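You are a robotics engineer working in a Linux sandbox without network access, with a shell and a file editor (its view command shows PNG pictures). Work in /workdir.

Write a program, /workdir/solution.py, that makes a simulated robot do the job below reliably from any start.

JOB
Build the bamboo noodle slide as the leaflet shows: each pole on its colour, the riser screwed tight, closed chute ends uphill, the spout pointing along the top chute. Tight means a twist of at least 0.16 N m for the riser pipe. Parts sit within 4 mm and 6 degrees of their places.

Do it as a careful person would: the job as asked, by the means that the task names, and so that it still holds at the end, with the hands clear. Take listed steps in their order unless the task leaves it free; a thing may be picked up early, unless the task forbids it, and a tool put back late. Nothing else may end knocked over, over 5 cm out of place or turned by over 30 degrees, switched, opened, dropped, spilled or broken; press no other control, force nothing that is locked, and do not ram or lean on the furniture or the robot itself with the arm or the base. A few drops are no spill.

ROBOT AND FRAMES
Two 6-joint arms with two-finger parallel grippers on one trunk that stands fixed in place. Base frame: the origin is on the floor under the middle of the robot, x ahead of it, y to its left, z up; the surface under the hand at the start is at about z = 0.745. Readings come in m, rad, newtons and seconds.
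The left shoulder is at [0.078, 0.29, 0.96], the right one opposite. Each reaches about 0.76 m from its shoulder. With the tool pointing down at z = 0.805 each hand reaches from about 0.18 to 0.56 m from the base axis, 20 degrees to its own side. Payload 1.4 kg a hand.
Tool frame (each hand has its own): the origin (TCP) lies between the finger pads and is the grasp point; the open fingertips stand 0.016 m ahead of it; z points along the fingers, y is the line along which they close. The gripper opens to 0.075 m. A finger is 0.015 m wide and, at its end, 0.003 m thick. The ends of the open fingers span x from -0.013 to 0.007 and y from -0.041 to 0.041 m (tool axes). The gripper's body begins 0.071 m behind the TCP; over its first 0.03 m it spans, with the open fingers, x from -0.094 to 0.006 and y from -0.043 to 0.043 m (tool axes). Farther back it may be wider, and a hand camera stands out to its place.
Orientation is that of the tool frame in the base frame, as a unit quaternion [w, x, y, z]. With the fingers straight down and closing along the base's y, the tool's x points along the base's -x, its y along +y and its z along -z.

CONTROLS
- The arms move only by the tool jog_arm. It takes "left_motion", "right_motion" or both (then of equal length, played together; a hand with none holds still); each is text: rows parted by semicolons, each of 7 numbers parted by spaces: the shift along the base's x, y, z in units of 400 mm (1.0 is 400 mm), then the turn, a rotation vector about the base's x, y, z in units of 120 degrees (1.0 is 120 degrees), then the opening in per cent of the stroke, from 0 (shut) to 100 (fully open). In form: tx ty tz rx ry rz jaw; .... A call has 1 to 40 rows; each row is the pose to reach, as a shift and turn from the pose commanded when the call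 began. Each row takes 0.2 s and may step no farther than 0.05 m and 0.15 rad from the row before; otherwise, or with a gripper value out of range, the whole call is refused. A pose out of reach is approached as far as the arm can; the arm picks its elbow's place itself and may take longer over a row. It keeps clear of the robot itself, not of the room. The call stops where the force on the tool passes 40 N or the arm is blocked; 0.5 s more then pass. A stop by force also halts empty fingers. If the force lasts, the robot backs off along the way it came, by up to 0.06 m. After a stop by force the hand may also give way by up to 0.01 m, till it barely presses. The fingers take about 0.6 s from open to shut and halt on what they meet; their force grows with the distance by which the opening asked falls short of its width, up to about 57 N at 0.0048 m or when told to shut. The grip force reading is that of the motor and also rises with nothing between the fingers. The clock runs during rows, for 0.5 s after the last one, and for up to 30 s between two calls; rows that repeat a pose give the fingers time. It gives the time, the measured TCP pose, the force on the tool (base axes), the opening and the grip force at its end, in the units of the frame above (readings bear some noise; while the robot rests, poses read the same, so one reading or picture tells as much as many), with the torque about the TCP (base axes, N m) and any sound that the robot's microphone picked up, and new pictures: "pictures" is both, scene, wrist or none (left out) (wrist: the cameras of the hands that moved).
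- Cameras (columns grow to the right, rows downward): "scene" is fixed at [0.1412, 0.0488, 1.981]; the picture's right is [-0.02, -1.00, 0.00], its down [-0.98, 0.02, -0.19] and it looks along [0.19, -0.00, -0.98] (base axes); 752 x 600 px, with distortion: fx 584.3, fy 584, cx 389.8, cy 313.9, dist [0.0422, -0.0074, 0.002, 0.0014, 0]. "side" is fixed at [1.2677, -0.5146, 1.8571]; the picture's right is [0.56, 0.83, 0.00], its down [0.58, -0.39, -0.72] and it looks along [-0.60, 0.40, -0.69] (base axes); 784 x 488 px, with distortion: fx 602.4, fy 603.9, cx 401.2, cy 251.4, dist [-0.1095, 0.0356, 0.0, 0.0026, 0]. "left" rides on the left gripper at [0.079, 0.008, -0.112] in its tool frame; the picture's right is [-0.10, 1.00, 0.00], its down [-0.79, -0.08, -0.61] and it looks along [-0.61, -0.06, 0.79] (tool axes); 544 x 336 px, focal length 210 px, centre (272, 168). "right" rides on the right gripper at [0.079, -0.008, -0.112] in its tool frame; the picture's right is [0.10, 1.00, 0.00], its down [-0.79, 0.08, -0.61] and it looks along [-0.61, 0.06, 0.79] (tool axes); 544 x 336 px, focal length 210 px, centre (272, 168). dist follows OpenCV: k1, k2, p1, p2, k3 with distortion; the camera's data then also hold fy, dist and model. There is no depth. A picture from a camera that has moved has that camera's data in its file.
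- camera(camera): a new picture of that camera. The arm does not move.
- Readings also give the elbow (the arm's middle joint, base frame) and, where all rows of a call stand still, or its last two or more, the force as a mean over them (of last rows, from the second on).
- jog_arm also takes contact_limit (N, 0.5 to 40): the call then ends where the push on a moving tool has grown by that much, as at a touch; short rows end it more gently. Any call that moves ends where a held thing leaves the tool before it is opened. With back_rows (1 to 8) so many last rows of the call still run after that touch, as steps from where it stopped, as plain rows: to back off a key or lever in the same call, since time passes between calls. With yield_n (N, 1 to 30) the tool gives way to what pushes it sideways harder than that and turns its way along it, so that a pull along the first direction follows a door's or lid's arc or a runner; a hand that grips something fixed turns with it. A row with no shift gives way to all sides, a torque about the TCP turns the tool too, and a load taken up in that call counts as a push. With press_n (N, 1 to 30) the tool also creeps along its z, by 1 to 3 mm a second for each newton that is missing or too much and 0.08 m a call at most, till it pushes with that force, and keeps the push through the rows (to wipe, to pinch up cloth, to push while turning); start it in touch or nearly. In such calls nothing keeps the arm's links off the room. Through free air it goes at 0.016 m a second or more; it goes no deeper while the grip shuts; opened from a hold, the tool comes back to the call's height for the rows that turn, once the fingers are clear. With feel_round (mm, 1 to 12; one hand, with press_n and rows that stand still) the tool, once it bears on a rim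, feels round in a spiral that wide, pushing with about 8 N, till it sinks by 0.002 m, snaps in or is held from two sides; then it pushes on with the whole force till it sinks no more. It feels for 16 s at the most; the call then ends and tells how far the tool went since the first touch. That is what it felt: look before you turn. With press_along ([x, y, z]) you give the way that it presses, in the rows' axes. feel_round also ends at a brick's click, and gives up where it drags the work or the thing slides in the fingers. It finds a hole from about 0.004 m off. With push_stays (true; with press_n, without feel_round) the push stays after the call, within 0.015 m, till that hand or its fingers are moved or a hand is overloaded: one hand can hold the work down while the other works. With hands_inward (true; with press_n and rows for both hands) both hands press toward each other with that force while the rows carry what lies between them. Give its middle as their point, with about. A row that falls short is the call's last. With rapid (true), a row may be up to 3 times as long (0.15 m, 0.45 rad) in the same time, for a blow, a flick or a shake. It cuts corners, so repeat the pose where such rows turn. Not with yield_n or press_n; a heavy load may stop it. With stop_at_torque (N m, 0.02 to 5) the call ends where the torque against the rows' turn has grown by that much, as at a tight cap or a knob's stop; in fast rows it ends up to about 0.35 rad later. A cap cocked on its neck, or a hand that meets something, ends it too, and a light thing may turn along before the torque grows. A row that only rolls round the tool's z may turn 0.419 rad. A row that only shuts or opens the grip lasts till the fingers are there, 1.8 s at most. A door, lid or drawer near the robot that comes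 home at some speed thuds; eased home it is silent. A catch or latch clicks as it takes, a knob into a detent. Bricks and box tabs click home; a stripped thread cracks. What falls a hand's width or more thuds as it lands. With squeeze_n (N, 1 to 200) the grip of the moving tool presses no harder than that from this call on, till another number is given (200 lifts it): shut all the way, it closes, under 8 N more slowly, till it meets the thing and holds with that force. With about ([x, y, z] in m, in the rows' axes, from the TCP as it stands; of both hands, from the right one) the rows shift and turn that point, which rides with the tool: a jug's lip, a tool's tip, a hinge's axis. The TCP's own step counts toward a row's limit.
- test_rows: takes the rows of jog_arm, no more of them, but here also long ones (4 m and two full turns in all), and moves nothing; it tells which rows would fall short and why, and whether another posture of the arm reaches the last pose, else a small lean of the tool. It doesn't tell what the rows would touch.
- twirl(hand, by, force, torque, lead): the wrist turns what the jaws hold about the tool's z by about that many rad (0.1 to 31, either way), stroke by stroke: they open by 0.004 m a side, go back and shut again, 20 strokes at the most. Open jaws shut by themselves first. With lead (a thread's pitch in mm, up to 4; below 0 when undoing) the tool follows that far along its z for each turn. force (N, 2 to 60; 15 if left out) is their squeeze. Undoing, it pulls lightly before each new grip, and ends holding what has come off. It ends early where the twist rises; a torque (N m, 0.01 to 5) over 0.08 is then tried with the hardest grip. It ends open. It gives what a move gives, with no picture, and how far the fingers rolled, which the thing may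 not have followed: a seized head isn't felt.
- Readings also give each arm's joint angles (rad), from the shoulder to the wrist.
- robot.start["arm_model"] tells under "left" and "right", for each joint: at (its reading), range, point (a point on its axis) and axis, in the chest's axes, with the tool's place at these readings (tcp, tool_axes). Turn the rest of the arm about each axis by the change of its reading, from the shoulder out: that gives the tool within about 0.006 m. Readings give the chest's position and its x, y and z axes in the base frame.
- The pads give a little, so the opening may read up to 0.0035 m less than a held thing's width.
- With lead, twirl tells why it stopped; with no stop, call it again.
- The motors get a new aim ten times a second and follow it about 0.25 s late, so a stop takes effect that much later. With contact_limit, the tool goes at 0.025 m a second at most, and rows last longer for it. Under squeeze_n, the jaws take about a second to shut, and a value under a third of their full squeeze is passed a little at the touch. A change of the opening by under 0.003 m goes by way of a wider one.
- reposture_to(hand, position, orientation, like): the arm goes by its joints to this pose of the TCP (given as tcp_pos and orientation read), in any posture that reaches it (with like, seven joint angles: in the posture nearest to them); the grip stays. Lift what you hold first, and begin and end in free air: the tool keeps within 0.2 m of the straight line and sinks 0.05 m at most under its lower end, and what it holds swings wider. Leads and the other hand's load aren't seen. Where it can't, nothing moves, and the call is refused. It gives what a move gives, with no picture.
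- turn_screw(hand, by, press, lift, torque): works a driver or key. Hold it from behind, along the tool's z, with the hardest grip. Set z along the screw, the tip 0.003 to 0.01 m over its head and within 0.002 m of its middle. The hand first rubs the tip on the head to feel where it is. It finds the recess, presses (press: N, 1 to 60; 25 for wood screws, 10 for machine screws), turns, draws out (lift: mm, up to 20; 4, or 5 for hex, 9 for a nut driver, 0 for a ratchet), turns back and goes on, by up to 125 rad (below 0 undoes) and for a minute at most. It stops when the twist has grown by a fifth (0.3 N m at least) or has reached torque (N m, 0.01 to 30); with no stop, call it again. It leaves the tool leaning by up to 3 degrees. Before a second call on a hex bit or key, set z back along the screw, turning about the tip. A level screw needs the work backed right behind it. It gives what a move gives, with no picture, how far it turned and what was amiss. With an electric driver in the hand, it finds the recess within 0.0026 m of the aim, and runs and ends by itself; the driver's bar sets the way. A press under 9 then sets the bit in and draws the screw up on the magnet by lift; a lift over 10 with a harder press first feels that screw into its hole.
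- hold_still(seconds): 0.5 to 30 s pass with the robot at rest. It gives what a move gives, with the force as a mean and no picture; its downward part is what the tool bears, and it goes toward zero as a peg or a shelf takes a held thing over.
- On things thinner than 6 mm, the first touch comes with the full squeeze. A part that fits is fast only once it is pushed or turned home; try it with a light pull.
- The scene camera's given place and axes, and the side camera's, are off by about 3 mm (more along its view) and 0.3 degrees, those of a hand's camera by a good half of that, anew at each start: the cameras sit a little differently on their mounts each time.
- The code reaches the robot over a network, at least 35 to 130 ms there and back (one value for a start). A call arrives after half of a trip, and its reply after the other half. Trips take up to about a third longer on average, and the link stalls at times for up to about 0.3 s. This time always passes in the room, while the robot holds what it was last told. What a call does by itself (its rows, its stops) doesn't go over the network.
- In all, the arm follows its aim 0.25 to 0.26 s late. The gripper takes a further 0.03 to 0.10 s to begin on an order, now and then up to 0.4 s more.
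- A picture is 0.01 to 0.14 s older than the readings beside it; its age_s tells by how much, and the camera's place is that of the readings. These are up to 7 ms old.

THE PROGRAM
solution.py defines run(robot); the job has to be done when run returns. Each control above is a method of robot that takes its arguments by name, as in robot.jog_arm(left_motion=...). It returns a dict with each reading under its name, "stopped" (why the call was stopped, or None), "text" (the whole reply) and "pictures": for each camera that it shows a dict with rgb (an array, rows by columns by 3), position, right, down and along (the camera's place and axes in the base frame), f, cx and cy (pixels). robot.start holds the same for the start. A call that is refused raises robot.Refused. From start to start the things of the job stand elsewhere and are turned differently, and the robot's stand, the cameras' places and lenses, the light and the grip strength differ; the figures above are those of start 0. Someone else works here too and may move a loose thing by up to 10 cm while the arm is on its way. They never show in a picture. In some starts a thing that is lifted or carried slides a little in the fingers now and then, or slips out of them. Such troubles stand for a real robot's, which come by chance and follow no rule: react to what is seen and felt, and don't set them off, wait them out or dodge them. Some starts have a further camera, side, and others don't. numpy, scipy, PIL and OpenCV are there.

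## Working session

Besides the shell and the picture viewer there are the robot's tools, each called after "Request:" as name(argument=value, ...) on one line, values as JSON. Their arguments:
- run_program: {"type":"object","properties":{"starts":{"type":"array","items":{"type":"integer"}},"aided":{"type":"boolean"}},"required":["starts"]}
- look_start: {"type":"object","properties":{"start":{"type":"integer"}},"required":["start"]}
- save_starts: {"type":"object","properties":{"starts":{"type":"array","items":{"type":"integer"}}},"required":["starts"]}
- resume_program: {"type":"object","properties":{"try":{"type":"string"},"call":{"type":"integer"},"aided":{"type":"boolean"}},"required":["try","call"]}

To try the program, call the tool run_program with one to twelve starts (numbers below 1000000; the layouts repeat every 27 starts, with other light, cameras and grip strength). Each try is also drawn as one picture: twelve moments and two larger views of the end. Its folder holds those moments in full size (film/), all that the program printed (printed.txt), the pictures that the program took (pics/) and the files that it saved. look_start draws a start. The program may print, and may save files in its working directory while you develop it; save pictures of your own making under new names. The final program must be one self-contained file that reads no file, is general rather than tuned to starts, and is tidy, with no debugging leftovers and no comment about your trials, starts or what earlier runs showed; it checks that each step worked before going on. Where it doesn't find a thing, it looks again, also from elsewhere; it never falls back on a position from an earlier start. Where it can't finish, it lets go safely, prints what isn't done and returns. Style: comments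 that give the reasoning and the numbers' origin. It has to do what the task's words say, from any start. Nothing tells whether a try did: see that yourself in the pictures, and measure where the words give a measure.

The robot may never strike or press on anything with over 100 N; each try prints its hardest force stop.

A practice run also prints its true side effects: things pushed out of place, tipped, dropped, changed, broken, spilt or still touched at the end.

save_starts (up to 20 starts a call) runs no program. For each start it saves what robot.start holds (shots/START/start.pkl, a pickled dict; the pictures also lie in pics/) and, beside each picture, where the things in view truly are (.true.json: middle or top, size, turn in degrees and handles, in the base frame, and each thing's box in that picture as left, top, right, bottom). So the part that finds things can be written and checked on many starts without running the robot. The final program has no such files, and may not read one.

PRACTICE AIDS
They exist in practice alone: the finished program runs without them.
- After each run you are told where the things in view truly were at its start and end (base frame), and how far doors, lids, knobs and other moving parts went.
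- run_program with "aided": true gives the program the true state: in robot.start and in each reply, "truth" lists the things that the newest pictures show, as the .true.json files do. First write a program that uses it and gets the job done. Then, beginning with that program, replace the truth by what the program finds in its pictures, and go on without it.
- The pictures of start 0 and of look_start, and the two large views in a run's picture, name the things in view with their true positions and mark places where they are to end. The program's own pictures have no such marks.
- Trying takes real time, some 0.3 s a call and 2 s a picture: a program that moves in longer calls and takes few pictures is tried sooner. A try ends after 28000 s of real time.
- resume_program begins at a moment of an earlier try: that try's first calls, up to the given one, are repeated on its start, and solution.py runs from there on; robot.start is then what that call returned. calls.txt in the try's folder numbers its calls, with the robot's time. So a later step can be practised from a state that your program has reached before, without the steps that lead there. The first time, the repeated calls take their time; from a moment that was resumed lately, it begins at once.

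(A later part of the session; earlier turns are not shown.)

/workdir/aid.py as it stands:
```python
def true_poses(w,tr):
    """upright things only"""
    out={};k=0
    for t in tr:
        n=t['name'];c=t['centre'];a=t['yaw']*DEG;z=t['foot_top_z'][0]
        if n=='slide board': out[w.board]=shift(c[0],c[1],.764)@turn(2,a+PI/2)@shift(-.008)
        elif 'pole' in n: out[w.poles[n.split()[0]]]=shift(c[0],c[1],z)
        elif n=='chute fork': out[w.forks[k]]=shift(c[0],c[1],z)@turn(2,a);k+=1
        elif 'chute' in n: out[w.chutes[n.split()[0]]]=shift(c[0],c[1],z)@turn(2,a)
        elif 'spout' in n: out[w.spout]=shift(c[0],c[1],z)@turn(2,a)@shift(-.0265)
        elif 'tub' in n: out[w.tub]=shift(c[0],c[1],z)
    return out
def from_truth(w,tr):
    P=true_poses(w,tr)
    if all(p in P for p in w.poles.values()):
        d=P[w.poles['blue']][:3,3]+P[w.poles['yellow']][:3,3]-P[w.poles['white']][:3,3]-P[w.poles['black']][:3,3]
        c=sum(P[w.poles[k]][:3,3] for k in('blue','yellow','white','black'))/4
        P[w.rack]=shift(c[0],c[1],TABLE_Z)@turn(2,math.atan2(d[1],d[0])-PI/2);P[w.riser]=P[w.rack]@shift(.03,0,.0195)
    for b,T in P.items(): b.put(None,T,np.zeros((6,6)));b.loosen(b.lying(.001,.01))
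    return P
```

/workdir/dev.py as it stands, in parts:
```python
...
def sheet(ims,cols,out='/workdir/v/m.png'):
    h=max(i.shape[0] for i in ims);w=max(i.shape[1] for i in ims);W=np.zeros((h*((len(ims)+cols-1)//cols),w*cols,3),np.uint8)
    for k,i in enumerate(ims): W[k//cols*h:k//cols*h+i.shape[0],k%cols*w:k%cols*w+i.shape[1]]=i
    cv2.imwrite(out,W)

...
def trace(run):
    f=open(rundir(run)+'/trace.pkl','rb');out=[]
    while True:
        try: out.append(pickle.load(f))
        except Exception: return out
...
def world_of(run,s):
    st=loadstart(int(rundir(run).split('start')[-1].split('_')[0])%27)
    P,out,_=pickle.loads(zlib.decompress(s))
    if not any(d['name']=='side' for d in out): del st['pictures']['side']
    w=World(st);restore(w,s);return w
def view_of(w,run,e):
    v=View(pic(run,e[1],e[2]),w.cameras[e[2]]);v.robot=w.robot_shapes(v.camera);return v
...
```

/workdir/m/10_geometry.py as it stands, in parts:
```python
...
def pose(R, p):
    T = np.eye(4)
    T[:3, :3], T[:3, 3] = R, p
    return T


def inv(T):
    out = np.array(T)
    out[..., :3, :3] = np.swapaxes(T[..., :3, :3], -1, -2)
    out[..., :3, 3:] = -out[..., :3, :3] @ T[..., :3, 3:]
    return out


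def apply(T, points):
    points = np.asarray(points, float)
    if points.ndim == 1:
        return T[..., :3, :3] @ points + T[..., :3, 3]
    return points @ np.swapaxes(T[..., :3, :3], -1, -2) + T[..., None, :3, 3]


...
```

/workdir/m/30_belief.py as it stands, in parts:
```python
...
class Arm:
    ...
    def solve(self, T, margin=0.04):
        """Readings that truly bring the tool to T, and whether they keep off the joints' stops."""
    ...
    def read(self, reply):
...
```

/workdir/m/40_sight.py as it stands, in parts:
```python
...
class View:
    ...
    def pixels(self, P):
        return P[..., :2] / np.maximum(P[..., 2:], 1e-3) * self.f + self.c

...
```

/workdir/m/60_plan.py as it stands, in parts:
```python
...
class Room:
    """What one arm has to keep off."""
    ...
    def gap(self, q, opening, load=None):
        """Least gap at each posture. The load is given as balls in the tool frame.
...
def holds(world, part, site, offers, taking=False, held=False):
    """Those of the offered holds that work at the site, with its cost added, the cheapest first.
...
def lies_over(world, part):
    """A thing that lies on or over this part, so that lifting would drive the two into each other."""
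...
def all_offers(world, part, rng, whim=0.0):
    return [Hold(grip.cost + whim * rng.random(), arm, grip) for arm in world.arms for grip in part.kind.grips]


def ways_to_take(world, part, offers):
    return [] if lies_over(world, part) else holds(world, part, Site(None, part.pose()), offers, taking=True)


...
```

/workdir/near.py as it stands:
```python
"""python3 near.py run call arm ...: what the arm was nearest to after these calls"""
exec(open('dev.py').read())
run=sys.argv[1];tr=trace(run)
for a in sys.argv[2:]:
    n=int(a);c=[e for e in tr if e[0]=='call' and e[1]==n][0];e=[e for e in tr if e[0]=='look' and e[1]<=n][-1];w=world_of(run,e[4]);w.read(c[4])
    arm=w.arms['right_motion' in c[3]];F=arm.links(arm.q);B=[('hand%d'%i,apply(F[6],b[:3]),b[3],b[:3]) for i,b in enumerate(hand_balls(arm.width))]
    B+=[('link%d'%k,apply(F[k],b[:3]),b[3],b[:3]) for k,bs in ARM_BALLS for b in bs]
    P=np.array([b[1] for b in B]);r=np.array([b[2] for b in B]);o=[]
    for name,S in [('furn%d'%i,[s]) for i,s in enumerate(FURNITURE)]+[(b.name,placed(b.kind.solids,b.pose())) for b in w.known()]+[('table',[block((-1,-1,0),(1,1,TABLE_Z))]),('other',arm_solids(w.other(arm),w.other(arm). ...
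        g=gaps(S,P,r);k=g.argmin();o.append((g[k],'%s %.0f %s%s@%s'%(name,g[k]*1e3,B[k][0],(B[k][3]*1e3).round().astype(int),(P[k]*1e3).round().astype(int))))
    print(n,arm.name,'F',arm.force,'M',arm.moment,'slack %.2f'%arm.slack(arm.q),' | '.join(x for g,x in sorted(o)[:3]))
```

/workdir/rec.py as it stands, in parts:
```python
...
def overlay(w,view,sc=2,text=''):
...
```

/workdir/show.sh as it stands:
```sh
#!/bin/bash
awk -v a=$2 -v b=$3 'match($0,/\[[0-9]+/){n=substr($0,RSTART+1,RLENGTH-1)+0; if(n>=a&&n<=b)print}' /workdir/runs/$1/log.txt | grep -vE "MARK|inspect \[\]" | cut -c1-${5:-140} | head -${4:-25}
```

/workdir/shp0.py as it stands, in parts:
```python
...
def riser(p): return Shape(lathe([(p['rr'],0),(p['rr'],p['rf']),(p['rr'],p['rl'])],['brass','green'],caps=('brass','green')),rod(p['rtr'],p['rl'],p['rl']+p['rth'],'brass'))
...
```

Request:
run_program(starts=[31,35,38,39,42,44])

```text
start 31: the program ran to its end; ended at 1353 s after 741 calls; force stops 0; side effects: none; picture: runs/022_start31/film.png
truly, at the start (base frame, m): slide board middle [0.336, 0.008, 0.803], turned -86.0 degrees; medium chute middle [0.36, 0.355, 0.757], turned -180.0 degrees; short chute middle [0.29, 0.28, 0.757], turned 180.0 degrees; long chute middle [0.456, 0.478, 0.757], turned -160.0 degrees; red banded pole middle [0.508, -0.326, 0.808], turned -91.0 degrees; chute fork middle [0.528, -0.067, 0.765], turned -155.0 degrees; blue banded pole middle [0.509, -0.266, 0.836], turned -91.0 degrees; chute fork middle [0.397, -0.258, 0.765], turned -127.0 degrees; white banded pole middle [0.507, -0.386, 0.831], turned -91.0 degrees; chute fork middle [0.427, -0.342, 0.765], turned -66.0 degrees; yellow banded pole middle [0.569, -0.267,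 0.87], turned -91.0 degrees; chute fork middle [0.4, -0.419, 0.765], turned 136.0 degrees; black banded pole middle [0.567, -0.387, 0.859], turned -91.0 degrees; chute fork middle [0.606, -0.459, 0.765], turned 68.0 degrees; bamboo spout middle [0.256, -0.44, 0.762], turned 169.0 degrees; wooden tub middle [0.257, -0.305, 0.769], turned -86.0 degrees
truly, at the end (base frame, m): slide board middle [0.338, 0.01, 0.803], turned -85.0 degrees; medium chute middle [0.36, 0.355, 0.757], turned -180.0 degrees; short chute middle [0.29, 0.28, 0.757], turned 180.0 degrees; long chute middle [0.456, 0.478, 0.757], turned -160.0 degrees; red banded pole middle [0.265, -0.135, 0.808], turned 34.0 degrees; chute fork middle [0.41, 0.114, 0.981], turned -85.0 degrees; blue banded pole middle [0.427, -0.138, 0.836], turned -85.0 degrees; chute fork middle [0.338, -0.145, 0.904], turned -175.0 degrees; white banded pole middle [0.338, -0.145, 0.831], turned 34.0 degrees; chute fork middle [0.427, -0.138, 0.915], turned 5.0 degrees; yellow banded pole middle [0.41, 0.115, 0.87], turned -10.0 degrees; chute fork middle [0.425, -0.053, 0.961], turned 95.0 degrees; black banded pole middle [0.424, -0.054, 0.859], turned -86.0 degrees; chute fork middle [0.265, -0.135, 0.858], turned 94.0 degrees; bamboo spout middle [0.575, 0.388, 0.762], turned -38.0 degrees; wooden tub middle [0.271, 0.112, 0.789], turned -171.0 degrees
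the riser does not come tight
the hand does not get to the fork
no hand can bring the strainer to its place
no hand can bring the strainer to its place
lls[:, :3]) + UP * np.linspace(0, RISE + 0.01, 6)[:, None, None]
                  ~~~~~~~~~^^
  File "solution.py", line 541, in pose
    return self.T if self.parent is None else self.parent.pose() @ self.T
                                              ~~~~~~~~~~~~~~~~^^
  File "solution.py", line 541, in pose
    return self.T if self.parent is None else self.parent.pose() @ self.T
                                              ~~~~~~~~~~~~~~~~~~~^~~~~~~~
ValueError: matmul: Input operand 1 does not have enough dimensions (has 0, gufunc core with signature (n?,k),(k,m?)->(n?,m?) requires 1)

start 35: the program ran to its end; ended at 1703 s after 941 calls; force stops 0; side effects: none; picture: runs/022_start35/film.png
truly, at the start (base frame, m): slide board middle [0.338, -0.012, 0.803], turned -90.0 degrees; medium chute middle [0.363, 0.359, 0.757], turned -179.0 degrees; short chute middle [0.293, 0.268, 0.757], turned -172.0 degrees; long chute middle [0.335, 0.484, 0.757], turned -169.0 degrees; red banded pole middle [0.506, -0.329, 0.808], turned -89.0 degrees; chute fork middle [0.525, -0.475, 0.765], turned 41.0 degrees; blue banded pole middle [0.505, -0.269, 0.836], turned -89.0 degrees; chute fork middle [0.547, -0.066, 0.765], turned -36.0 degrees; white banded pole middle [0.506, -0.389, 0.831], turned -89.0 degrees; chute fork middle [0.679, -0.279, 0.765], turned 103.0 degrees; yellow banded pole middle [0.565, -0.268, 0.87], turned -89.0 degrees; chute fork middle [0.388, -0.277, 0.765], turned -88.0 degrees; black banded pole middle [0.566, -0.388, 0.859], turned -89.0 degrees; chute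 fork middle [0.356, -0.485, 0.765], turned -80.0 degrees; bamboo spout middle [0.43, -0.391, 0.762], turned -60.0 degrees; wooden tub middle [0.258, -0.319, 0.769], turned -93.0 degrees
truly, at the end (base frame, m): slide board middle [0.338, -0.011, 0.803], turned -90.0 degrees; medium chute middle [0.252, -0.064, 0.859], turned 90.0 degrees; short chute middle [0.353, -0.166, 0.919], turned 180.0 degrees; long chute middle [0.42, -0.01, 0.981], turned -90.0 degrees; red banded pole middle [0.251, -0.149, 0.808], turned 14.0 degrees; chute fork middle [0.412, -0.167, 0.915], turned 179.0 degrees; blue banded pole middle [0.413, -0.167, 0.836], turned -91.0 degrees; chute fork middle [0.324, -0.165, 0.904], turned 0.0 degrees; white banded pole middle [0.324, -0.166, 0.831], turned 59.0 degrees; chute fork middle [0.251, -0.148, 0.858], turned 90.0 degrees; yellow banded pole middle [0.419, 0.087, 0.87], turned -15.0 degrees; chute fork middle [0.418, -0.082, 0.961], turned -88.0 degrees; black banded pole middle [0.417, -0.082, 0.859], turned -90.0 degrees; chute fork middle [0.419, 0.087, 0.981], turned -89.0 degrees; bamboo spout middle [0.42, 0.146, 1.048], turned -89.0 degrees; wooden tub middle [0.281, 0.097, 0.789], turned 89.0 degrees
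the slide is built

start 38: the program ran to its end; ended at 1712 s after 975 calls; force stops 0; side effects: none; picture: runs/022_start38/film.png
truly, at the start (base frame, m): slide board middle [0.347, 0.103, 0.803], turned -94.0 degrees; medium chute middle [0.366, 0.466, 0.757], turned -173.0 degrees; short chute middle [0.305, 0.37, 0.757], turned -180.0 degrees; long chute middle [0.331, 0.579, 0.757], turned -176.0 degrees; red banded pole middle [0.487, -0.217, 0.808], turned -89.0 degrees; chute fork middle [0.542, 0.123, 0.765], turned -1.0 degrees; blue banded pole middle [0.485, -0.157, 0.836], turned -89.0 degrees; chute fork middle [0.404, -0.368, 0.765], turned -132.0 degrees; white banded pole middle [0.488, -0.277, 0.831], turned -89.0 degrees; chute fork middle [0.555, -0.041, 0.765], turned 127.0 degrees; yellow banded pole middle [0.545, -0.156, 0.87], turned -89.0 degrees; chute fork middle [0.39, -0.22, 0.765], turned 157.0 degrees; black banded pole middle [0.548, -0.276, 0.859], turned -89.0 degrees; chute fork middle [0.633, -0.301, 0.765], turned 100.0 degrees; bamboo spout middle [0.271, -0.353, 0.762], turned -95.0 degrees; wooden tub middle [0.262, -0.209, 0.769], turned -84.0 degrees
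truly, at the end (base frame, m): slide board middle [0.348, 0.103, 0.803], turned -94.0 degrees; medium chute middle [0.259, 0.057, 0.859], turned 85.0 degrees; short chute middle [0.353, -0.053, 0.919], turned 176.0 degrees; long chute middle [0.429, 0.098, 0.981], turned -94.0 degrees; red banded pole middle [0.252, -0.028, 0.808], turned -34.0 degrees; chute fork middle [0.436, 0.194, 0.981], turned 86.0 degrees; blue banded pole middle [0.412, -0.057, 0.836], turned -94.0 degrees; chute fork middle [0.411, -0.057, 0.915], turned -5.0 degrees; white banded pole middle [0.323, -0.05, 0.831], turned -95.0 degrees; chute fork middle [0.252, -0.028, 0.858], turned 86.0 degrees; yellow banded pole middle [0.435, 0.194, 0.87], turned -79.0 degrees; chute fork middle [0.423, 0.027, 0.961], turned 87.0 degrees; black banded pole middle [0.423, 0.027, 0.859], turned -95.0 degrees; chute fork middle [0.323, -0.049, 0.904], turned 175.0 degrees; bamboo spout middle [0.441, 0.254, 1.048], turned -92.0 degrees; wooden tub middle [0.296, 0.214, 0.789], turned 17.0 degrees
the slide is built

start 39: the program ran to its end; ended at 1721 s after 995 calls; force stops 0; side effects: none; picture: runs/022_start39/film.png
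truly, at the start (base frame, m): slide board middle [0.34, 0.094, 0.803], turned -90.0 degrees; medium chute middle [0.359, 0.454, 0.757], turned 176.0 degrees; short chute middle [0.358, 0.356, 0.757], turned 176.0 degrees; long chute middle [0.427, 0.577, 0.757], turned -174.0 degrees; red banded pole middle [0.446, -0.222, 0.808], turned -96.0 degrees; chute fork middle [0.46, -0.368, 0.765], turned -62.0 degrees; blue banded pole middle [0.452, -0.163, 0.836], turned -96.0 degrees; chute fork middle [0.643, -0.183, 0.765], turned -46.0 degrees; white banded pole middle [0.44, -0.282, 0.831], turned -96.0 degrees; chute fork middle [0.677, -0.316, 0.765], turned 49.0 degrees; yellow banded pole middle [0.512, -0.169, 0.87], turned -96.0 degrees; chute fork middle [0.525, -0.065, 0.765], turned -75.0 degrees; black banded pole middle [0.5, -0.288, 0.859], turned -96.0 degrees; chute fork middle [0.366, -0.337, 0.765], turned 6.0 degrees; bamboo spout middle [0.262, -0.329, 0.762], turned 28.0 degrees; wooden tub middle [0.271, -0.204, 0.769], turned -89.0 degrees
truly, at the end (base frame, m): slide board middle [0.34, 0.095, 0.803], turned -90.0 degrees; medium chute middle [0.255, 0.04, 0.86], turned 90.0 degrees; short chute middle [0.357, -0.061, 0.919], turned 180.0 degrees; long chute middle [0.422, 0.095, 0.981], turned -90.0 degrees; red banded pole middle [0.254, -0.043, 0.808], turned -105.0 degrees; chute fork middle [0.421, 0.192, 0.981], turned -88.0 degrees; blue banded pole middle [0.416, -0.06, 0.836], turned -90.0 degrees; chute fork middle [0.326, -0.06, 0.904], turned 0.0 degrees; white banded pole middle [0.326, -0.06, 0.831], turned -135.0 degrees; chute fork middle [0.415, -0.06, 0.915], turned -180.0 degrees; yellow banded pole middle [0.421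, 0.193, 0.87], turned -15.0 degrees; chute fork middle [0.254, -0.043, 0.858], turned -89.0 degrees; black banded pole middle [0.42, 0.024, 0.859], turned -91.0 degrees; chute fork middle [0.42, 0.024, 0.961], turned 93.0 degrees; bamboo spout middle [0.422, 0.252, 1.048], turned -89.0 degrees; wooden tub middle [0.281, 0.203, 0.789], turned -29.0 degrees
the slide is built

start 42: the program ran to its end; ended at 1642 s after 949 calls; force stops 0; side effects: none; picture: runs/022_start42/film.png
truly, at the start (base frame, m): slide board middle [0.395, -0.047, 0.803], turned -88.0 degrees; medium chute middle [0.41, 0.305, 0.757], turned -180.0 degrees; short chute middle [0.337, 0.223, 0.757], turned 173.0 degrees; long chute middle [0.404, 0.433, 0.757], turned 157.0 degrees; red banded pole middle [0.509, -0.384, 0.808], turned -102.0 degrees; chute fork middle [0.596, -0.236, 0.765], turned -165.0 degrees; blue banded pole middle [0.521, -0.325, 0.836], turned -102.0 degrees; chute fork middle [0.666, -0.412, 0.765], turned 57.0 degrees; white banded pole middle [0.496, -0.442, 0.831], turned -102.0 degrees; chute fork middle [0.415, -0.502, 0.765], turned -111.0 degrees; yellow banded pole middle [0.58, -0.338, 0.87], turned -102.0 degrees; chute fork middle [0.434, -0.319, 0.765], turned -168.0 degrees; black banded pole middle [0.555, -0.455, 0.859], turned -102.0 degrees; chute fork middle [0.555, -0.527, 0.765], turned 104.0 degrees; bamboo spout middle [0.265, -0.486, 0.762], turned 68.0 degrees; wooden tub middle [0.31, -0.345, 0.769], turned -90.0 degrees
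truly, at the end (base frame, m): slide board middle [0.396, -0.047, 0.803], turned -88.0 degrees; medium chute middle [0.312, -0.103, 0.859], turned 92.0 degrees; short chute middle [0.417, -0.202, 0.919], turned -178.0 degrees; long chute middle [0.478, -0.042, 0.981], turned -88.0 degrees; red banded pole middle [0.315, -0.19, 0.808], turned -31.0 degrees; chute fork middle [0.316, -0.19, 0.858], turned 88.0 degrees; blue banded pole middle [0.478, -0.199, 0.836], turned -88.0 degrees; chute fork middle [0.389, -0.203, 0.904], turned -178.0 degrees; white banded pole middle [0.389, -0.203, 0.831], turned -13.0 degrees; chute fork middle [0.472, 0.055, 0.981], turned -86.0 degrees; yellow banded pole middle [0.472, 0.054, 0.87], turned -12.0 degrees; chute fork middle [0.478, -0.198, 0.915], turned -178.0 degrees; black banded pole middle [0.479, -0.114, 0.859], turned -88.0 degrees; chute fork middle [0.479, -0.114, 0.961], turned 93.0 degrees; bamboo spout middle [0.47, 0.114, 1.048], turned -87.0 degrees; wooden tub middle [0.334, 0.058, 0.789], turned 111.0 degrees
the hand does not get to the fork
the slide is built

start 44: the program ran to its end; ended at 1758 s after 961 calls; force stops 0; side effects: none; picture: runs/022_start44/film.png
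truly, at the start (base frame, m): slide board middle [0.337, 0.05, 0.803], turned -90.0 degrees; medium chute middle [0.333, 0.397, 0.757], turned 176.0 degrees; short chute middle [0.272, 0.312, 0.757], turned 178.0 degrees; long chute middle [0.455, 0.496, 0.757], turned 174.0 degrees; red banded pole middle [0.483, -0.307, 0.808], turned -90.0 degrees; chute fork middle [0.4, -0.264, 0.765], turned 84.0 degrees; blue banded pole middle [0.484, -0.247, 0.836], turned -90.0 degrees; chute fork middle [0.635, -0.364, 0.765], turned -27.0 degrees; white banded pole middle [0.483, -0.367, 0.831], turned -90.0 degrees; chute fork middle [0.373, -0.429, 0.765], turned 167.0 degrees; yellow banded pole middle [0.544, -0.248, 0.87], turned -90.0 degrees; chute fork middle [0.399, -0.315, 0.765], turned -106.0 degrees; black banded pole middle [0.543, -0.368, 0.859], turned -90.0 degrees; chute fork middle [0.477, -0.436, 0.765], turned 89.0 degrees; bamboo spout middle [0.285, -0.389, 0.762], turned 47.0 degrees; wooden tub middle [0.263, -0.252, 0.769], turned -100.0 degrees
truly, at the end (base frame, m): slide board middle [0.336, 0.05, 0.803], turned -90.0 degrees; medium chute middle [0.251, -0.002, 0.859], turned 90.0 degrees; short chute middle [0.352, -0.106, 0.919], turned 180.0 degrees; long chute middle [0.418, 0.051, 0.981], turned -90.0 degrees; red banded pole middle [0.251, -0.088, 0.808], turned 16.0 degrees; chute fork middle [0.324, -0.104, 0.904], turned 179.0 degrees; blue banded pole middle [0.413, -0.105, 0.836], turned -90.0 degrees; chute fork middle [0.251, -0.088, 0.858], turned -90.0 degrees; white banded pole middle [0.323, -0.105, 0.831], turned 30.0 degrees; chute fork middle [0.417, 0.148, 0.981], turned -89.0 degrees; yellow banded pole middle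 [0.416, 0.148, 0.87], turned -15.0 degrees; chute fork middle [0.412, -0.105, 0.915], turned 0.0 degrees; black banded pole middle [0.416, -0.021, 0.859], turned -90.0 degrees; chute fork middle [0.416, -0.02, 0.961], turned 91.0 degrees; bamboo spout middle [0.417, 0.208, 1.048], turned -89.0 degrees; wooden tub middle [0.277, 0.158, 0.789], turned -176.0 degrees
the long chute has moved
the slide is built
```

```bash
cd /workdir; grep -E "stroke|torque|sweep|TROUBLE" runs/022_start31/log.txt | cut -c1-175 | head -70; tail -32 runs/022_start31/log.txt | cut -c1-170
```

```text
[108 227s] sweep left 0.2089 45.0000 [ 50. -95.]
[123 256s] stroke 10 [-2.23 -0.35 -0.46] [0.05] [0.4689 2.2446 8.7736] [0.3267 0.0014] 0.0806 [311.6356 383.    ]
[129 271s] stroke 10 [-0.36 -0.47  0.6 ] [0.07] [0.5652 2.0281 8.5182] [0.3269 0.0015] 0.0817 [306.5073 380.    ]
[135 286s] stroke 10 [-1.22 -0.08  0.01] [0.06] [0.6475 1.867  7.7477] [0.3268 0.0016] 0.0820 [304.9874 377.    ]
[141 301s] stroke 10 [-2.49 -0.44 -0.76] [0.02] [0.6188 1.718  7.0765] [0.3268 0.0016] 0.0822 [305.7459 374.    ]
[147 315s] stroke 10 [-2.96 -0.32 -1.38] [0.07] [0.5593 1.5416 6.3058] [0.3268 0.0015] 0.0817 [306.021 379.   ]
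[153 330s] stroke 10 [-1.24 -0.19 -0.08] [0.03] [0.5889 1.3673 5.4944] [0.3269 0.0014] 0.0824 [308.9827 375.    ]
[159 345s] stroke 10 [-1.44 -0.18 -0.02] [0.03] [0.5982 1.2043 4.4897] [0.327  0.0013] 0.0828 [310.3129 379.    ]
[165 359s] stroke 10 [-1.23 -0.75 -0.48] [0.08] [0.545  0.9971 3.7841] [0.3269 0.0015] 0.0830 [300.8453 373.    ]
[171 374s] stroke 10 [-2.65 -0.9  -0.92] [0.13] [0.4756 0.7728 3.5073] [0.3269 0.0014] 0.0832 [309.8866 375.    ]
[177 390s] stroke 10 [-2.26 -0.46 -1.1 ] [0.15] [0.4494 0.6468 3.505 ] [0.327  0.0014] 0.0830 [305.6772 376.    ]
[183 405s] stroke 10 [-3.6  -0.8  -1.18] [0.15] [0.3769 0.4845 3.4427] [0.3269 0.0014] 0.0832 [306.1205 375.    ]
[189 420s] stroke 10 [-2.63 -0.68 -0.54] [0.13] [0.3347 0.3737 3.4341] [0.327  0.0014] 0.0833 [307.5234 375.    ]
[196 435s] stroke 10 [-2.1  -1.   -0.13] [0.1] [0.2293 0.2586 3.3702] [0.327  0.0015] 0.0829 [308.2584 372.    ]
[204 452s] stroke 10 [-1.25 -0.84  0.31] [0.13] [0.1647 0.1454 3.3905] [0.327  0.0015] 0.0829 [309.1094 377.    ]
[211 468s] stroke 10 [ 0.17 -0.34  0.72] [0.13] [0.1009 0.0352 3.3021] [0.3271 0.0015] 0.0832 [307.3905 371.    ]
[217 483s] stroke 10 [-2.73 -0.88 -0.83] [0.11] [ 0.1153 -0.0542  3.1092] [0.3272 0.0014] 0.0836 [305.9455 373.    ]
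[223 498s] stroke 10 [ 0.62 -0.4   0.85] [0.17] [ 0.0412 -0.0665  3.3844] [0.3272 0.0014] 0.0831 [301.6656 372.    ]
[229 513s] stroke 10 [-3.05 -0.69 -0.37] [0.21] [ 0.067  -0.0792  3.3999] [0.3271 0.0014] 0.0836 [302.9687 374.    ]
[232 521s] TROUBLE the riser does not come tight
[236 531s] sweep left 0.1987 59.9999 [ 50. -95.]
[252 567s] stroke 10 [-2.66 -1.16 -0.68] [0.03] [ 0.1463 -0.0027  0.8779] [0.3271 0.0014] 0.0833 [218.9563 260.    ]
[265 584s] stroke 0 [-1.43 -1.24 -0.97] [0.05 0.   0.01 0.04 0.08 0.04 0.03 0.01] [ 0.1915 -0.0557  0.6271] [0.327  0.0017] 0.0843 [213.0182 259.    ]
[278 602s] stroke 30 [-1.84 -1.51 -1.09] [0.56 0.35 0.21 0.61 0.38 0.29 0.49 0.32] [ 0.2094 -0.1102  0.539 ] [0.3269 0.0021] 0.0847 [217.4289 261.    ]
[278 602s] torque 0.3483
[625 1161s] TROUBLE the hand does not get to the fork
[737 1351s] TROUBLE no hand can bring the strainer to its place
[739 1351s] TROUBLE no hand can bring the strainer to its place
    rig=begin(robot);rig.build();rig.finish();w=rig.world
                     ~~~~~~~~~^^
  File "solution.py", line 2682, in build
    if self.setbacks > 11 or not self.advance():
                                 ~~~~~~~~~~~~^^
  File "solution.py", line 2656, in advance
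    move, self.goal = self.unbury() or self.prepare() or self.choose(todo)
                      ~~~~~~~~~~~^^
  File "solution.py", line 2593, in unbury
    move = self.buried and self.buried.T is not None and dig_out(self.world, self.buried, self.rng)
                                                         ~~~~~~~^^^^^^^^^^^^^^^^^^^^^^^^^^^^^^^^^^^
  File "solution.py", line 1527, in dig_out
    if move or not near or not ways_without(near):
                               ~~~~~~~~~~~~^^^^^^
  File "solution.py", line 1512, in ways_without
    count = len(ways_to_take(world, part, offers))
                ~~~~~~~~~~~~^^^^^^^^^^^^^^^^^^^^^
  File "solution.py", line 1485, in ways_to_take
    return [] if lies_over(world, part) else holds(world, part, Site(None, part.pose()), offers, taking=True)
                 ~~~~~~~~~^^^^^^^^^^^^^
  File "solution.py", line 1472, in lies_over
    balls = apply(part.pose(), part.kind.balls[:, :3]) + UP * np.linspace(0, RISE + 0.01, 6)[:, None, None]
                  ~~~~~~~~~^^
  File "solution.py", line 541, in pose
    return self.T if self.parent is None else self.parent.pose() @ self.T
                                              ~~~~~~~~~~~~~~~~^^
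  File "solution.py", line 541, in pose
    return self.T if self.parent is None else self.parent.pose() @ self.T
                                              ~~~~~~~~~~~~~~~~~~~^~~~~~~~
ValueError: matmul: Input operand 1 does not have enough dimensions (has 0, gufunc core with signature (n?,k),(k,m?)->(n?,m?) requires 1)

[741 1351s] real 1281 s, robot calls 1078 s, 303 pics
```

View /workdir/runs/022_start31/film.png

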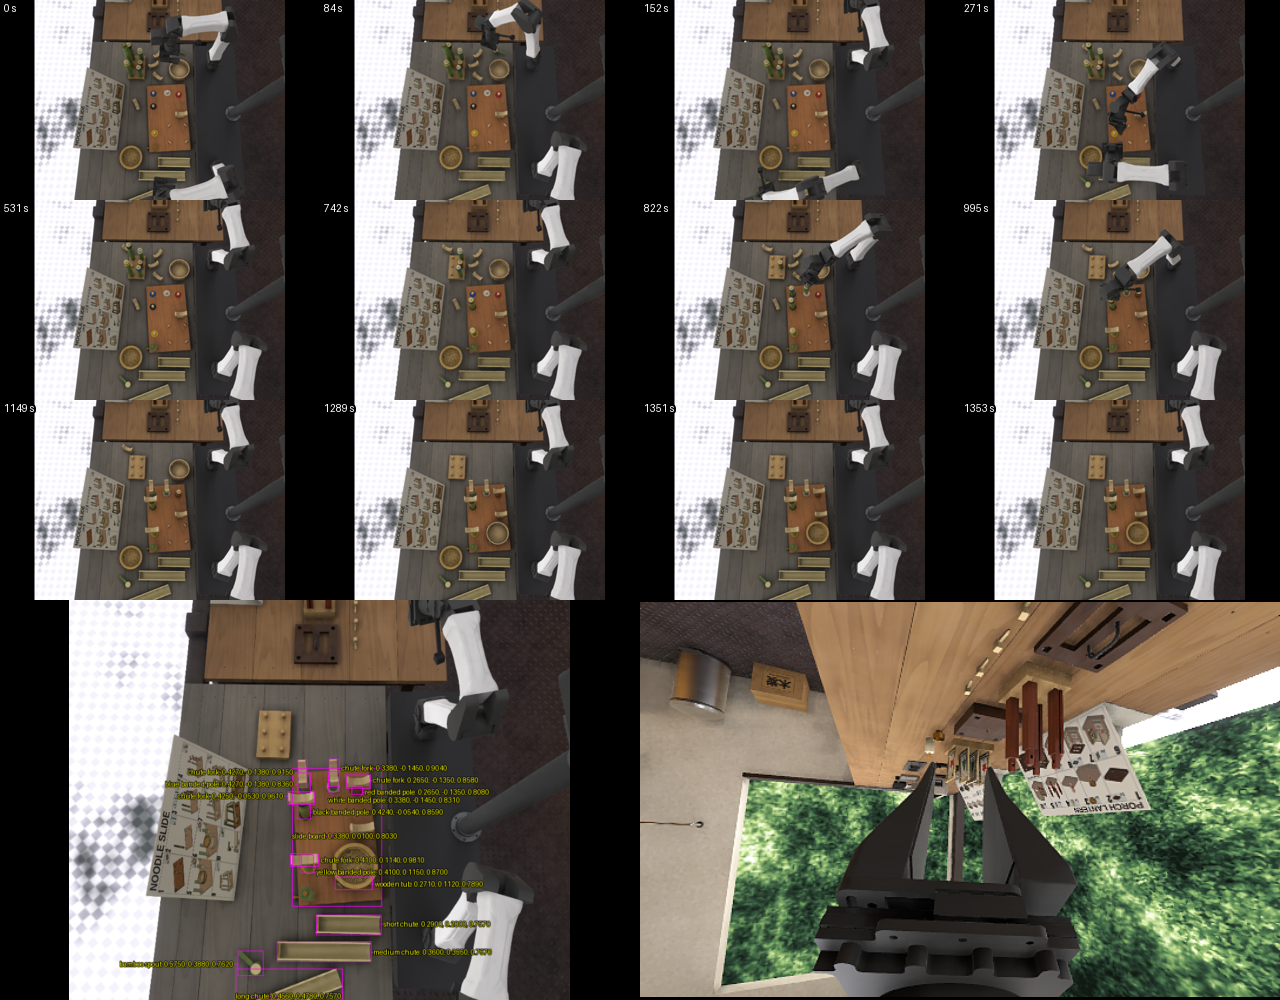

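```bash
cd /workdir && ./show.sh 022_start31 660 741 70 190; grep -h "RESULT strainer\|RESULT tub\|FINAL strainer\|FINAL tub" runs/022*/log.txt runs/019*/log.txt | cut -c1-130
```

```text
[661 1214s] RESULT fork site [ 0.1511 -0.231   0.2947] [-0.4214 -0.3357 -0.35  ] [109.3879 134.    ] True
[665 1230s] inspect ['red pole 13/32']
[665 1230s] PLAN tub right direct 0.42 [-0.004  -0.063   0.0432] [ 0.2588  0.     -0.9659] 0.006
[667 1235s] pregrasp tub [301.0094 351.    ] [-0.0001 -0.0015  0.0003 -0.0013  0.0026 -0.    ]
[671 1240s] at [ 0.0003  0.0006 -0.0001  0.0021 -0.0027  0.0013] [ 0.3 -0.9  1.3]
[672 1241s] shut 0.0034 0.006 [-1.11 -0.68  0.53]
[674 1244s] load tub [-0.0009 -0.0006 -0.0012  0.0018 -0.0042 -0.0005] [373.3715 482.    ] 0.0034
[674 1244s] then direct 0.33
[679 1255s] load tub [-0.001  -0.0006 -0.0013  0.0015 -0.0058 -0.0004] [392.6874 545.    ] 0.0034
[680 1258s] watch 14 [0.0005] 0.0007
[683 1263s] load tub [-0.0009 -0.0006 -0.0015  0.0017 -0.002  -0.0004] [607.0393 773.    ] 0.0034
[687 1266s]  step [-0.4037 -0.4904 13.2107]
[688 1267s]  step [ 0.2306  0.5656 10.7455]
[688 1267s] hover [0.1116 0.1229] [0.309  0.2955 0.2872]
[689 1269s]  first [0.4164 0.2405 1.4849] [-0.4 -1.1  1.1]
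[692 1270s] load tub [-0.0012 -0.0005 -0.0009 -0.0008 -0.0049  0.0002] [355.5383 427.    ] 0.0034
[692 1270s]  down [0.7623 0.2914 1.2359] [ 0.  -0.1  3.8]
[697 1275s] RESULT tub site [0.63   0.561  1.1297] [ 0.0533  0.1478 -0.0001] [465.8795 563.    ] True
[701 1289s] inspect ['red pole 13/31', 'black pole 16/34']
[701 1289s] PLAN strainer left direct 0.07 [-0.004   0.0632  0.0321] [ 0.2588 -0.2008 -0.9448] 0.0114
[703 1294s] pregrasp strainer [138.1779 149.    ] [ 0.0011  0.0003 -0.0001  0.001  -0.0003  0.    ]
[707 1298s] at [-0.0005 -0.0011  0.0003  0.0035  0.0029 -0.0027] [-2.8 -0.6  0.7]
[708 1299s] shut 0.0107 0.0114 [-2.41  0.03  0.08]
[710 1302s] load strainer [-0.0006 -0.0002 -0.0003  0.0085  0.0234 -0.0076] [158.2681 169.    ] 0.0107
[710 1302s] then direct 0.01
[715 1311s] load strainer [-0.0006 -0.0003 -0.0004  0.0098  0.0215 -0.0076] [203.9313 224.    ] 0.0107
[716 1314s] watch 14 [0.0006] 0.0008
[719 1322s] load strainer [-0.0005 -0.0002 -0.      0.0126  0.0199 -0.008 ] [250.4687 346.    ] 0.0107
[723 1325s]  step [ 0.3181  0.4386 21.415 ]
[724 1326s]  step [ 0.6569 -0.4381 20.2363]
[724 1326s] hover [-0.0931 -0.0106] [0.4225 0.3914 0.3571]
[725 1328s]  first [ 0.7538 -0.2061  7.134 ] [0.8 0.  1.9]
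[728 1331s] load strainer [-0.0005 -0.      0.      0.0157  0.0181 -0.0085] [174.382 242.   ] 0.0107
[728 1331s]  down [ 2.4035 -0.7151 -1.038 ] [-1.8  1.3  5.6]
[733 1337s] RESULT strainer site [ 2.5316 -0.6625 -1.197 ] [-0.0857 -0.8532 -0.0006] [183.9771 233.    ] True
[737 1351s] inspect ['red pole 12/31']
[737 1351s] TROUBLE no hand can bring the strainer to its place
[739 1351s] inspect ['red pole 12/31']
[739 1351s] TROUBLE no hand can bring the strainer to its place
[741 1351s] inspect ['red pole 12/31']
[741 1351s] real 1281 s, robot calls 1078 s, 303 pics
[697 1275s] RESULT tub site [0.63   0.561  1.1297] [ 0.0533  0.1478 -0.0001] [465.8795 563.    ] True
[733 1337s] RESULT strainer site [ 2.5316 -0.6625 -1.197 ] [-0.0857 -0.8532 -0.0006] [183.9771 233.    ] True
[626 1142s] RESULT tub site [ 1.2771 -0.4262  1.2431] [ 0.1316  0.0761 -0.0001] [441.7302 489.    ] True
[664 1210s] RESULT strainer site [ 1.4047 -0.685  -1.109 ] [-0.2533 -0.3921 -0.0009] [227.5959 265.    ] True
[704 1270s] RESULT strainer site [ 0.3717 -0.387  -0.6552] [-0.4795  0.0579  0.0002] [272.9325 323.    ] True
[941 1703s] FINAL tub [1.7 0.6 0.7] [ 0.4  0.1 -0. ]
[941 1703s] FINAL strainer [ 0.4 -0.6 -0.9] [-0.5 -0.1 -0. ]
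[622 1126s] RESULT tub site [ 0.6093 -1.2263  1.1902] [-0.0123  0.1288  0.    ] [368.5008 494.    ] True
[659 1189s] RESULT strainer site [-2.3032 -2.2126 -0.724 ] [ 0.7183  1.0599 -0.0066] [257.2932 297.    ] True
[695 1246s] RESULT strainer site [-0.2436 -1.1158 -0.7894] [ 0.2108  0.484  -0.0009] [226.6579 302.    ] True
[732 1305s] RESULT strainer site [ 0.1671 -0.5533 -0.529 ] [ 0.651   0.5191 -0.0029] [222.2591 289.    ] True
[975 1711s] FINAL tub [ 0.5 -2.3  0.3] [-0.4 -0.4 -0. ]
[975 1711s] FINAL strainer [ 0.3 -0.6 -0.6] [ 0.6  0.4 -0. ]
[671 1194s] RESULT tub site [ 0.4864 -0.2157  0.9999] [ 0.1384  0.0543 -0.0001] [500.461 609.   ] True
[710 1259s] RESULT strainer site [ 0.4304 -0.4378 -1.2876] [-0.2884 -0.1786 -0.0004] [242.7315 276.    ] True
[995 1720s] FINAL tub [ 0.8 -0.1  0.6] [ 0.3  0.1 -0. ]
[995 1720s] FINAL strainer [ 0.  -0.5 -1.2] [-0.5  0.2  0. ]
[628 1094s] RESULT tub site [1.4271 0.3571 1.0707] [ 0.1647  0.1745 -0.0003] [248.4556 287.    ] True
[666 1158s] RESULT strainer site [ 0.6852 -2.5558 -1.0403] [ 0.4478 -0.146   0.0006] [208.2664 268.    ] True
[704 1215s] RESULT strainer site [ 0.2675  0.3512 -0.7875] [ 0.143  -0.5325  0.0007] [257.3768 302.    ] True
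[949 1642s] FINAL tub [1.7 0.  0.5] [ 0.1  0.3 -0. ]
[949 1642s] FINAL strainer [ 0.1  0.3 -0.8] [-0.2 -0.2 -0. ]
[661 1212s] RESULT tub site [-0.129   1.3629  1.1638] [ 0.0823  0.1638 -0.0001] [414.5391 506.    ] True
[698 1281s] RESULT strainer site [-0.6382 -1.0905 -0.8929] [ 0.1386  0.0095 -0.    ] [190.5308 268.    ] True
[961 1758s] FINAL tub [0.7 1.1 0.5] [ 0.2 -0.1  0. ]
[961 1758s] FINAL strainer [-0.8 -1.2 -1. ] [-0.2 -0.  -0. ]
[688 1168s] RESULT tub site [ 0.6527 -0.8994  0.991 ] [ 0.014   0.0338 -0.    ] [210.5435 263.    ] True
[728 1237s] RESULT strainer site [ 1.5362 -0.6595 -0.6449] [ 0.4714  0.2909 -0.0012] [210.1934 260.    ] True
[882 1488s] FINAL tub [ 1.4 -0.9  0.5] [-0.1 -0.5 -0. ]
[882 1488s] FINAL strainer [ 1.4 -1.  -0.9] [-0.   0.5  0. ]
[663 1234s] RESULT tub site [ 0.3119 -0.486   0.4495] [ 0.0012  0.0245 -0.    ] [288.6677 351.    ] True
[685 1280s] RESULT strainer station [-0.5542  0.1801 -0.0001] [0. 0. 0.] [  8.6436 152.    ] False
[724 1350s] RESULT strainer site [ 2.2352  1.4423 -0.8188] [-0.015  -0.1168 -0.    ] [228.6602 265.    ] True
[1459 2471s] FINAL tub [ 0.2 -0.6  0.6] [ 0.3  0.1 -0. ]
[1459 2471s] FINAL strainer [ 2.4  1.5 -0.9] [-0.2 -0.4 -0. ]
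[671 1108s] RESULT tub site [1.1969 0.4854 0.834 ] [ 0.1388  0.0802 -0.0001] [419.8056 504.    ] True
[710 1170s] RESULT strainer site [ 2.1827 -1.5568 -0.9342] [-0.3424 -0.7277 -0.0022] [201.2365 240.    ] True
[970 1570s] FINAL tub [0.5 0.3 0.5] [ 0.3  0.6 -0. ]
[970 1570s] FINAL strainer [ 1.7 -1.3 -1. ] [-0.3 -0.6 -0. ]
[696 1274s] RESULT tub site [-0.7458 -0.2586  0.8962] [ 0.0514  0.094  -0.    ] [391.406 461.   ] True
[732 1342s] RESULT strainer site [-0.8094  1.8644 -0.9173] [ 0.277   0.0368 -0.0001] [225.392 270.   ] True
[974 1704s] FINAL tub [-0.5 -0.1  0.6] [ 0.3 -0.1  0. ]
[974 1704s] FINAL strainer [-1.2  1.6 -1. ] [-0.1  0.2  0. ]
[708 1204s] RESULT tub site [-0.2601  0.8247  0.8973] [-0.0498  0.2149  0.0001] [379.4442 546.    ] True
[744 1270s] RESULT strainer site [-0.4085 -0.4001 -1.232 ] [ 0.5406 -0.1572  0.0007] [243.1821 305.    ] True
[985 1661s] FINAL tub [0.1 1.5 0.6] [ 0.2 -0.   0. ]
[985 1661s] FINAL strainer [-1.  -1.  -1.1] [-0.2  0.   0. ]
[639 1064s] RESULT tub site [-0.0948  1.2547  1.0342] [ 0.0815  0.1292 -0.0001] [614.9605 842.    ] True
[677 1131s] RESULT strainer site [ 2.8836 -2.5191 -0.9823] [ 0.0099 -0.5921  0.0001] [207.517 254.   ] True
[713 1190s] RESULT strainer site [ 1.1502  0.188  -1.0132] [-0.4052 -0.2968 -0.001 ] [233.2168 267.    ] True
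[993 1627s] FINAL tub [-0.2 -0.8  0.5] [ 0.4  0.2 -0. ]
[993 1627s] FINAL strainer [ 0.7  0.1 -0.7] [-0.3 -0.1 -0. ]
[680 1177s] RESULT tub site [0.8861 0.9467 0.7228] [ 0.078  -0.0211  0.    ] [388.7906 458.    ] True
[723 1250s] RESULT strainer site [ 0.3416  0.1795 -0.9247] [ 0.4264 -0.2102  0.0008] [242.3192 307.    ] True
[1002 1689s] FINAL tub [0.8 0.7 0.4] [-0.   0.1  0. ]
[1002 1689s] FINAL strainer [-0.3 -0.5 -0.6] [ 0.1  0.1 -0. ]
```

```bash
cd /workdir && cat > t.py <<'E'
exec(open('dev.py').read())
run='022_start31';e=[e for e in trace(run) if e[0]=='mark' and e[1]==737][0];w=world_of(run,e[3]);p=w.strainer;rng=np.random.default_rng(0)
print(lies_over(w,p),p.pose()[:3,3]);o=all_offers(w,p,rng);t=ways_to_take(w,p,o);print(len(t),[(h.arm.name,round(h.cost,2),h.slide) for h in t[:4]])
print(len(holds(w,p,p.site,o)),len(holds(w,p,p.site,t)))
arm=w.arms[0];T=p.pose();g=p.kind.grips[2];q,ok=arm.solve(T@p.kind.copies@g.T);print(ok*1)
for but in([p],[p,w.tub]):
    R=Room(w,arm,but,alone=True);print((R.gap(q,g.opening)*1e3).round(),(R.gap(q,g.width)*1e3).round())
E
OMP_NUM_THREADS=1 python3 t.py; ./show.sh 022_start35 664 704 30 170 | grep -E "PLAN|then|RESULT"
```

```text
None [0.2688 0.1053 0.7945]
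0 []
17 0
[1 1 1 1 1 0 0 0 0 0 0 0 1 1 1 1 1 1 1 1 1 1 1 1]
[-27.  -0.   3.   3.   3.  -1.  -2.   1.   3.   3.   1.  -7.  -7.  -3. -11. -24. -13.  -9. -21. -46. -51. -40. -24. -35.] [-27.  -1.  -1.  -2.  -2.  -2.  -2.  -2.  -2.  -1.  -0.   0.  -0.   1. -11. -24. -13.  -9. -21. -46. -51. -40. -24. -35.]
[-27.  -0.  30.  18.   5.  -1.  -2.   1.   4.   9.   1.  -7.  -7.  -3. -11. -24. -13.  -9. -21. -46. -51. -40. -24. -35.] [-27.  -0.  30.  27.  16.   9.   8.  12.  12.  14.  11.   3.  -0.   4. -11. -24. -13.  -9. -21. -46. -51. -40. -24. -35.]
[664 1210s] RESULT strainer site [ 1.4047 -0.685  -1.109 ] [-0.2533 -0.3921 -0.0009] [227.5959 265.    ] True
[669 1224s] PLAN strainer right direct 1.29 [-0.002   0.0634  0.0328] [ 0.     -0.2079 -0.9781] 0.0114
[681 1244s] then direct 0.12
[704 1270s] RESULT strainer site [ 0.3717 -0.387  -0.6552] [-0.4795  0.0579  0.0002] [272.9325 323.    ] True
```

```bash
cd /workdir && cat > t.py <<'E'
exec(open('dev.py').read())
run='022_start31';ims=[]
for e in trace(run):
    if e[0]=='look' and e[1] in(188,189,251,252):
        w=world_of(run,e[4]);v=view_of(w,run,e);im=overlay(w,v,4)
        for z in (0.012,0.262):
            u=(v.pixels(apply(inv(v.T)@w.riser.pose(),(0,0,z)))*4).astype(int);c=np.zeros((400,400,3),np.uint8)
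            if 0<u[0]<im.shape[1] and 0<u[1]<im.shape[0]:
                c=cv2.getRectSubPix(im,(400,400),(float(u[0]),float(u[1])))[::-1,::-1].copy()
            cv2.putText(c,'%d %s'%e[1:3],(4,14),0,.5,(0,255,255),1);ims.append(c)
sheet(ims,4)
E
OMP_NUM_THREADS=1 python3 t.py
```

```text
(no output)
```

View /workdir/v/m.png

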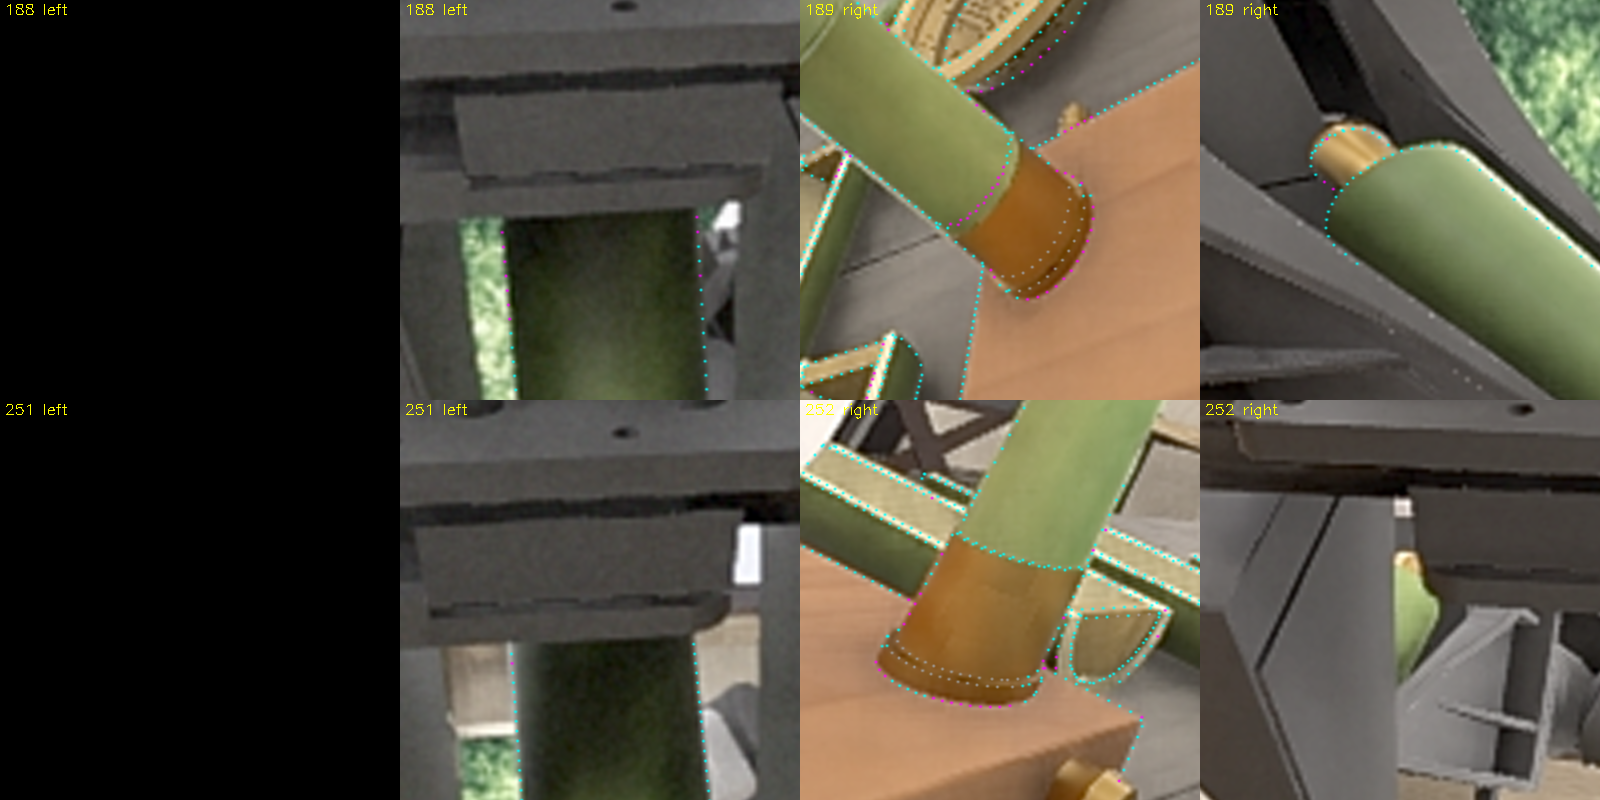

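```bash
cd /workdir && for r in 31 42 44; do grep -B4 -A2 "TROUBLE the hand does not\|TROUBLE the long" runs/022_start$r/log.txt | grep -v MARK | cut -c1-160; done; python3 near.py 022_start31 621 622 623 624
```

```text
[619 1148s] PLAN fork right direct 0.80 [-0.     -0.0067  0.0207] [ 0.     0.5   -0.866] 0.022
[621 1156s] pregrasp fork [78.3658 84.    ] [ 0.0007  0.0011  0.0001  0.0023  0.0005 -0.0004]
[624 1159s] at [-0.0036  0.0003 -0.0061  0.002   0.0024 -0.0034] [ 9.8 -3.5 -1.4]
[625 1161s] TROUBLE the hand does not get to the fork
[628 1166s] inspect []
[512 905s] PLAN fork right direct 1.73 [-0.     -0.0332  0.0325] [ 0.     0.5   -0.866] 0.022
[514 912s] pregrasp fork [59.6157 66.    ] [ 0.0003  0.0002  0.     -0.0006  0.0006  0.0004]
[517 916s] at [-0.0045  0.0006 -0.0074 -0.0021 -0.0003  0.001 ] [10.  -1.7 -1.4]
[518 918s] TROUBLE the hand does not get to the fork
[521 924s] inspect []
[800 1466s] chutes inf [5.7701]
[800 1466s] PLAN long chute left [0.4946 0.3829 0.745 ] 2.50 [ 0.002 -0.     0.024] [-0.  0. -1.] 0.052
[802 1472s] pregrasp long chute [  4.2096 201.    ] [ 0. -0. -0.  0. -0.  0.]
[802 1472s] refit long chute 4.2095 201.0 (0.2584, 0.3681, 0.8742) [ 0.0344 -0.0487 -0.0006 -0.0046 -0.0038  0.154 ]
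[802 1472s] TROUBLE the long chute has moved
[805 1478s] inspect []Traceback (most recent call last):
  File "/workdir/near.py", line 5, in <module>
    n=int(a);c=[e for e in tr if e[0]=='call' and e[1]==n][0];e=[e for e in tr if e[0]=='look' and e[1]<=n][-1];w=world_of(run,e[4]);w.read(c[4])
                                                                                                                                     ~~~~~~^^^^^^
  File "/workdir/m/50_world.py", line 42, in read
    arm.read(reply)
    ~~~~~~~~^^^^^^^
  File "/workdir/m/30_belief.py", line 239, in read
    j, s = reply[self.name + "_joint angles"], -self.side
           ~~~~~^^^^^^^^^^^^^^^^^^^^^^^^^^^^^
KeyError: 'left_joint angles'
```

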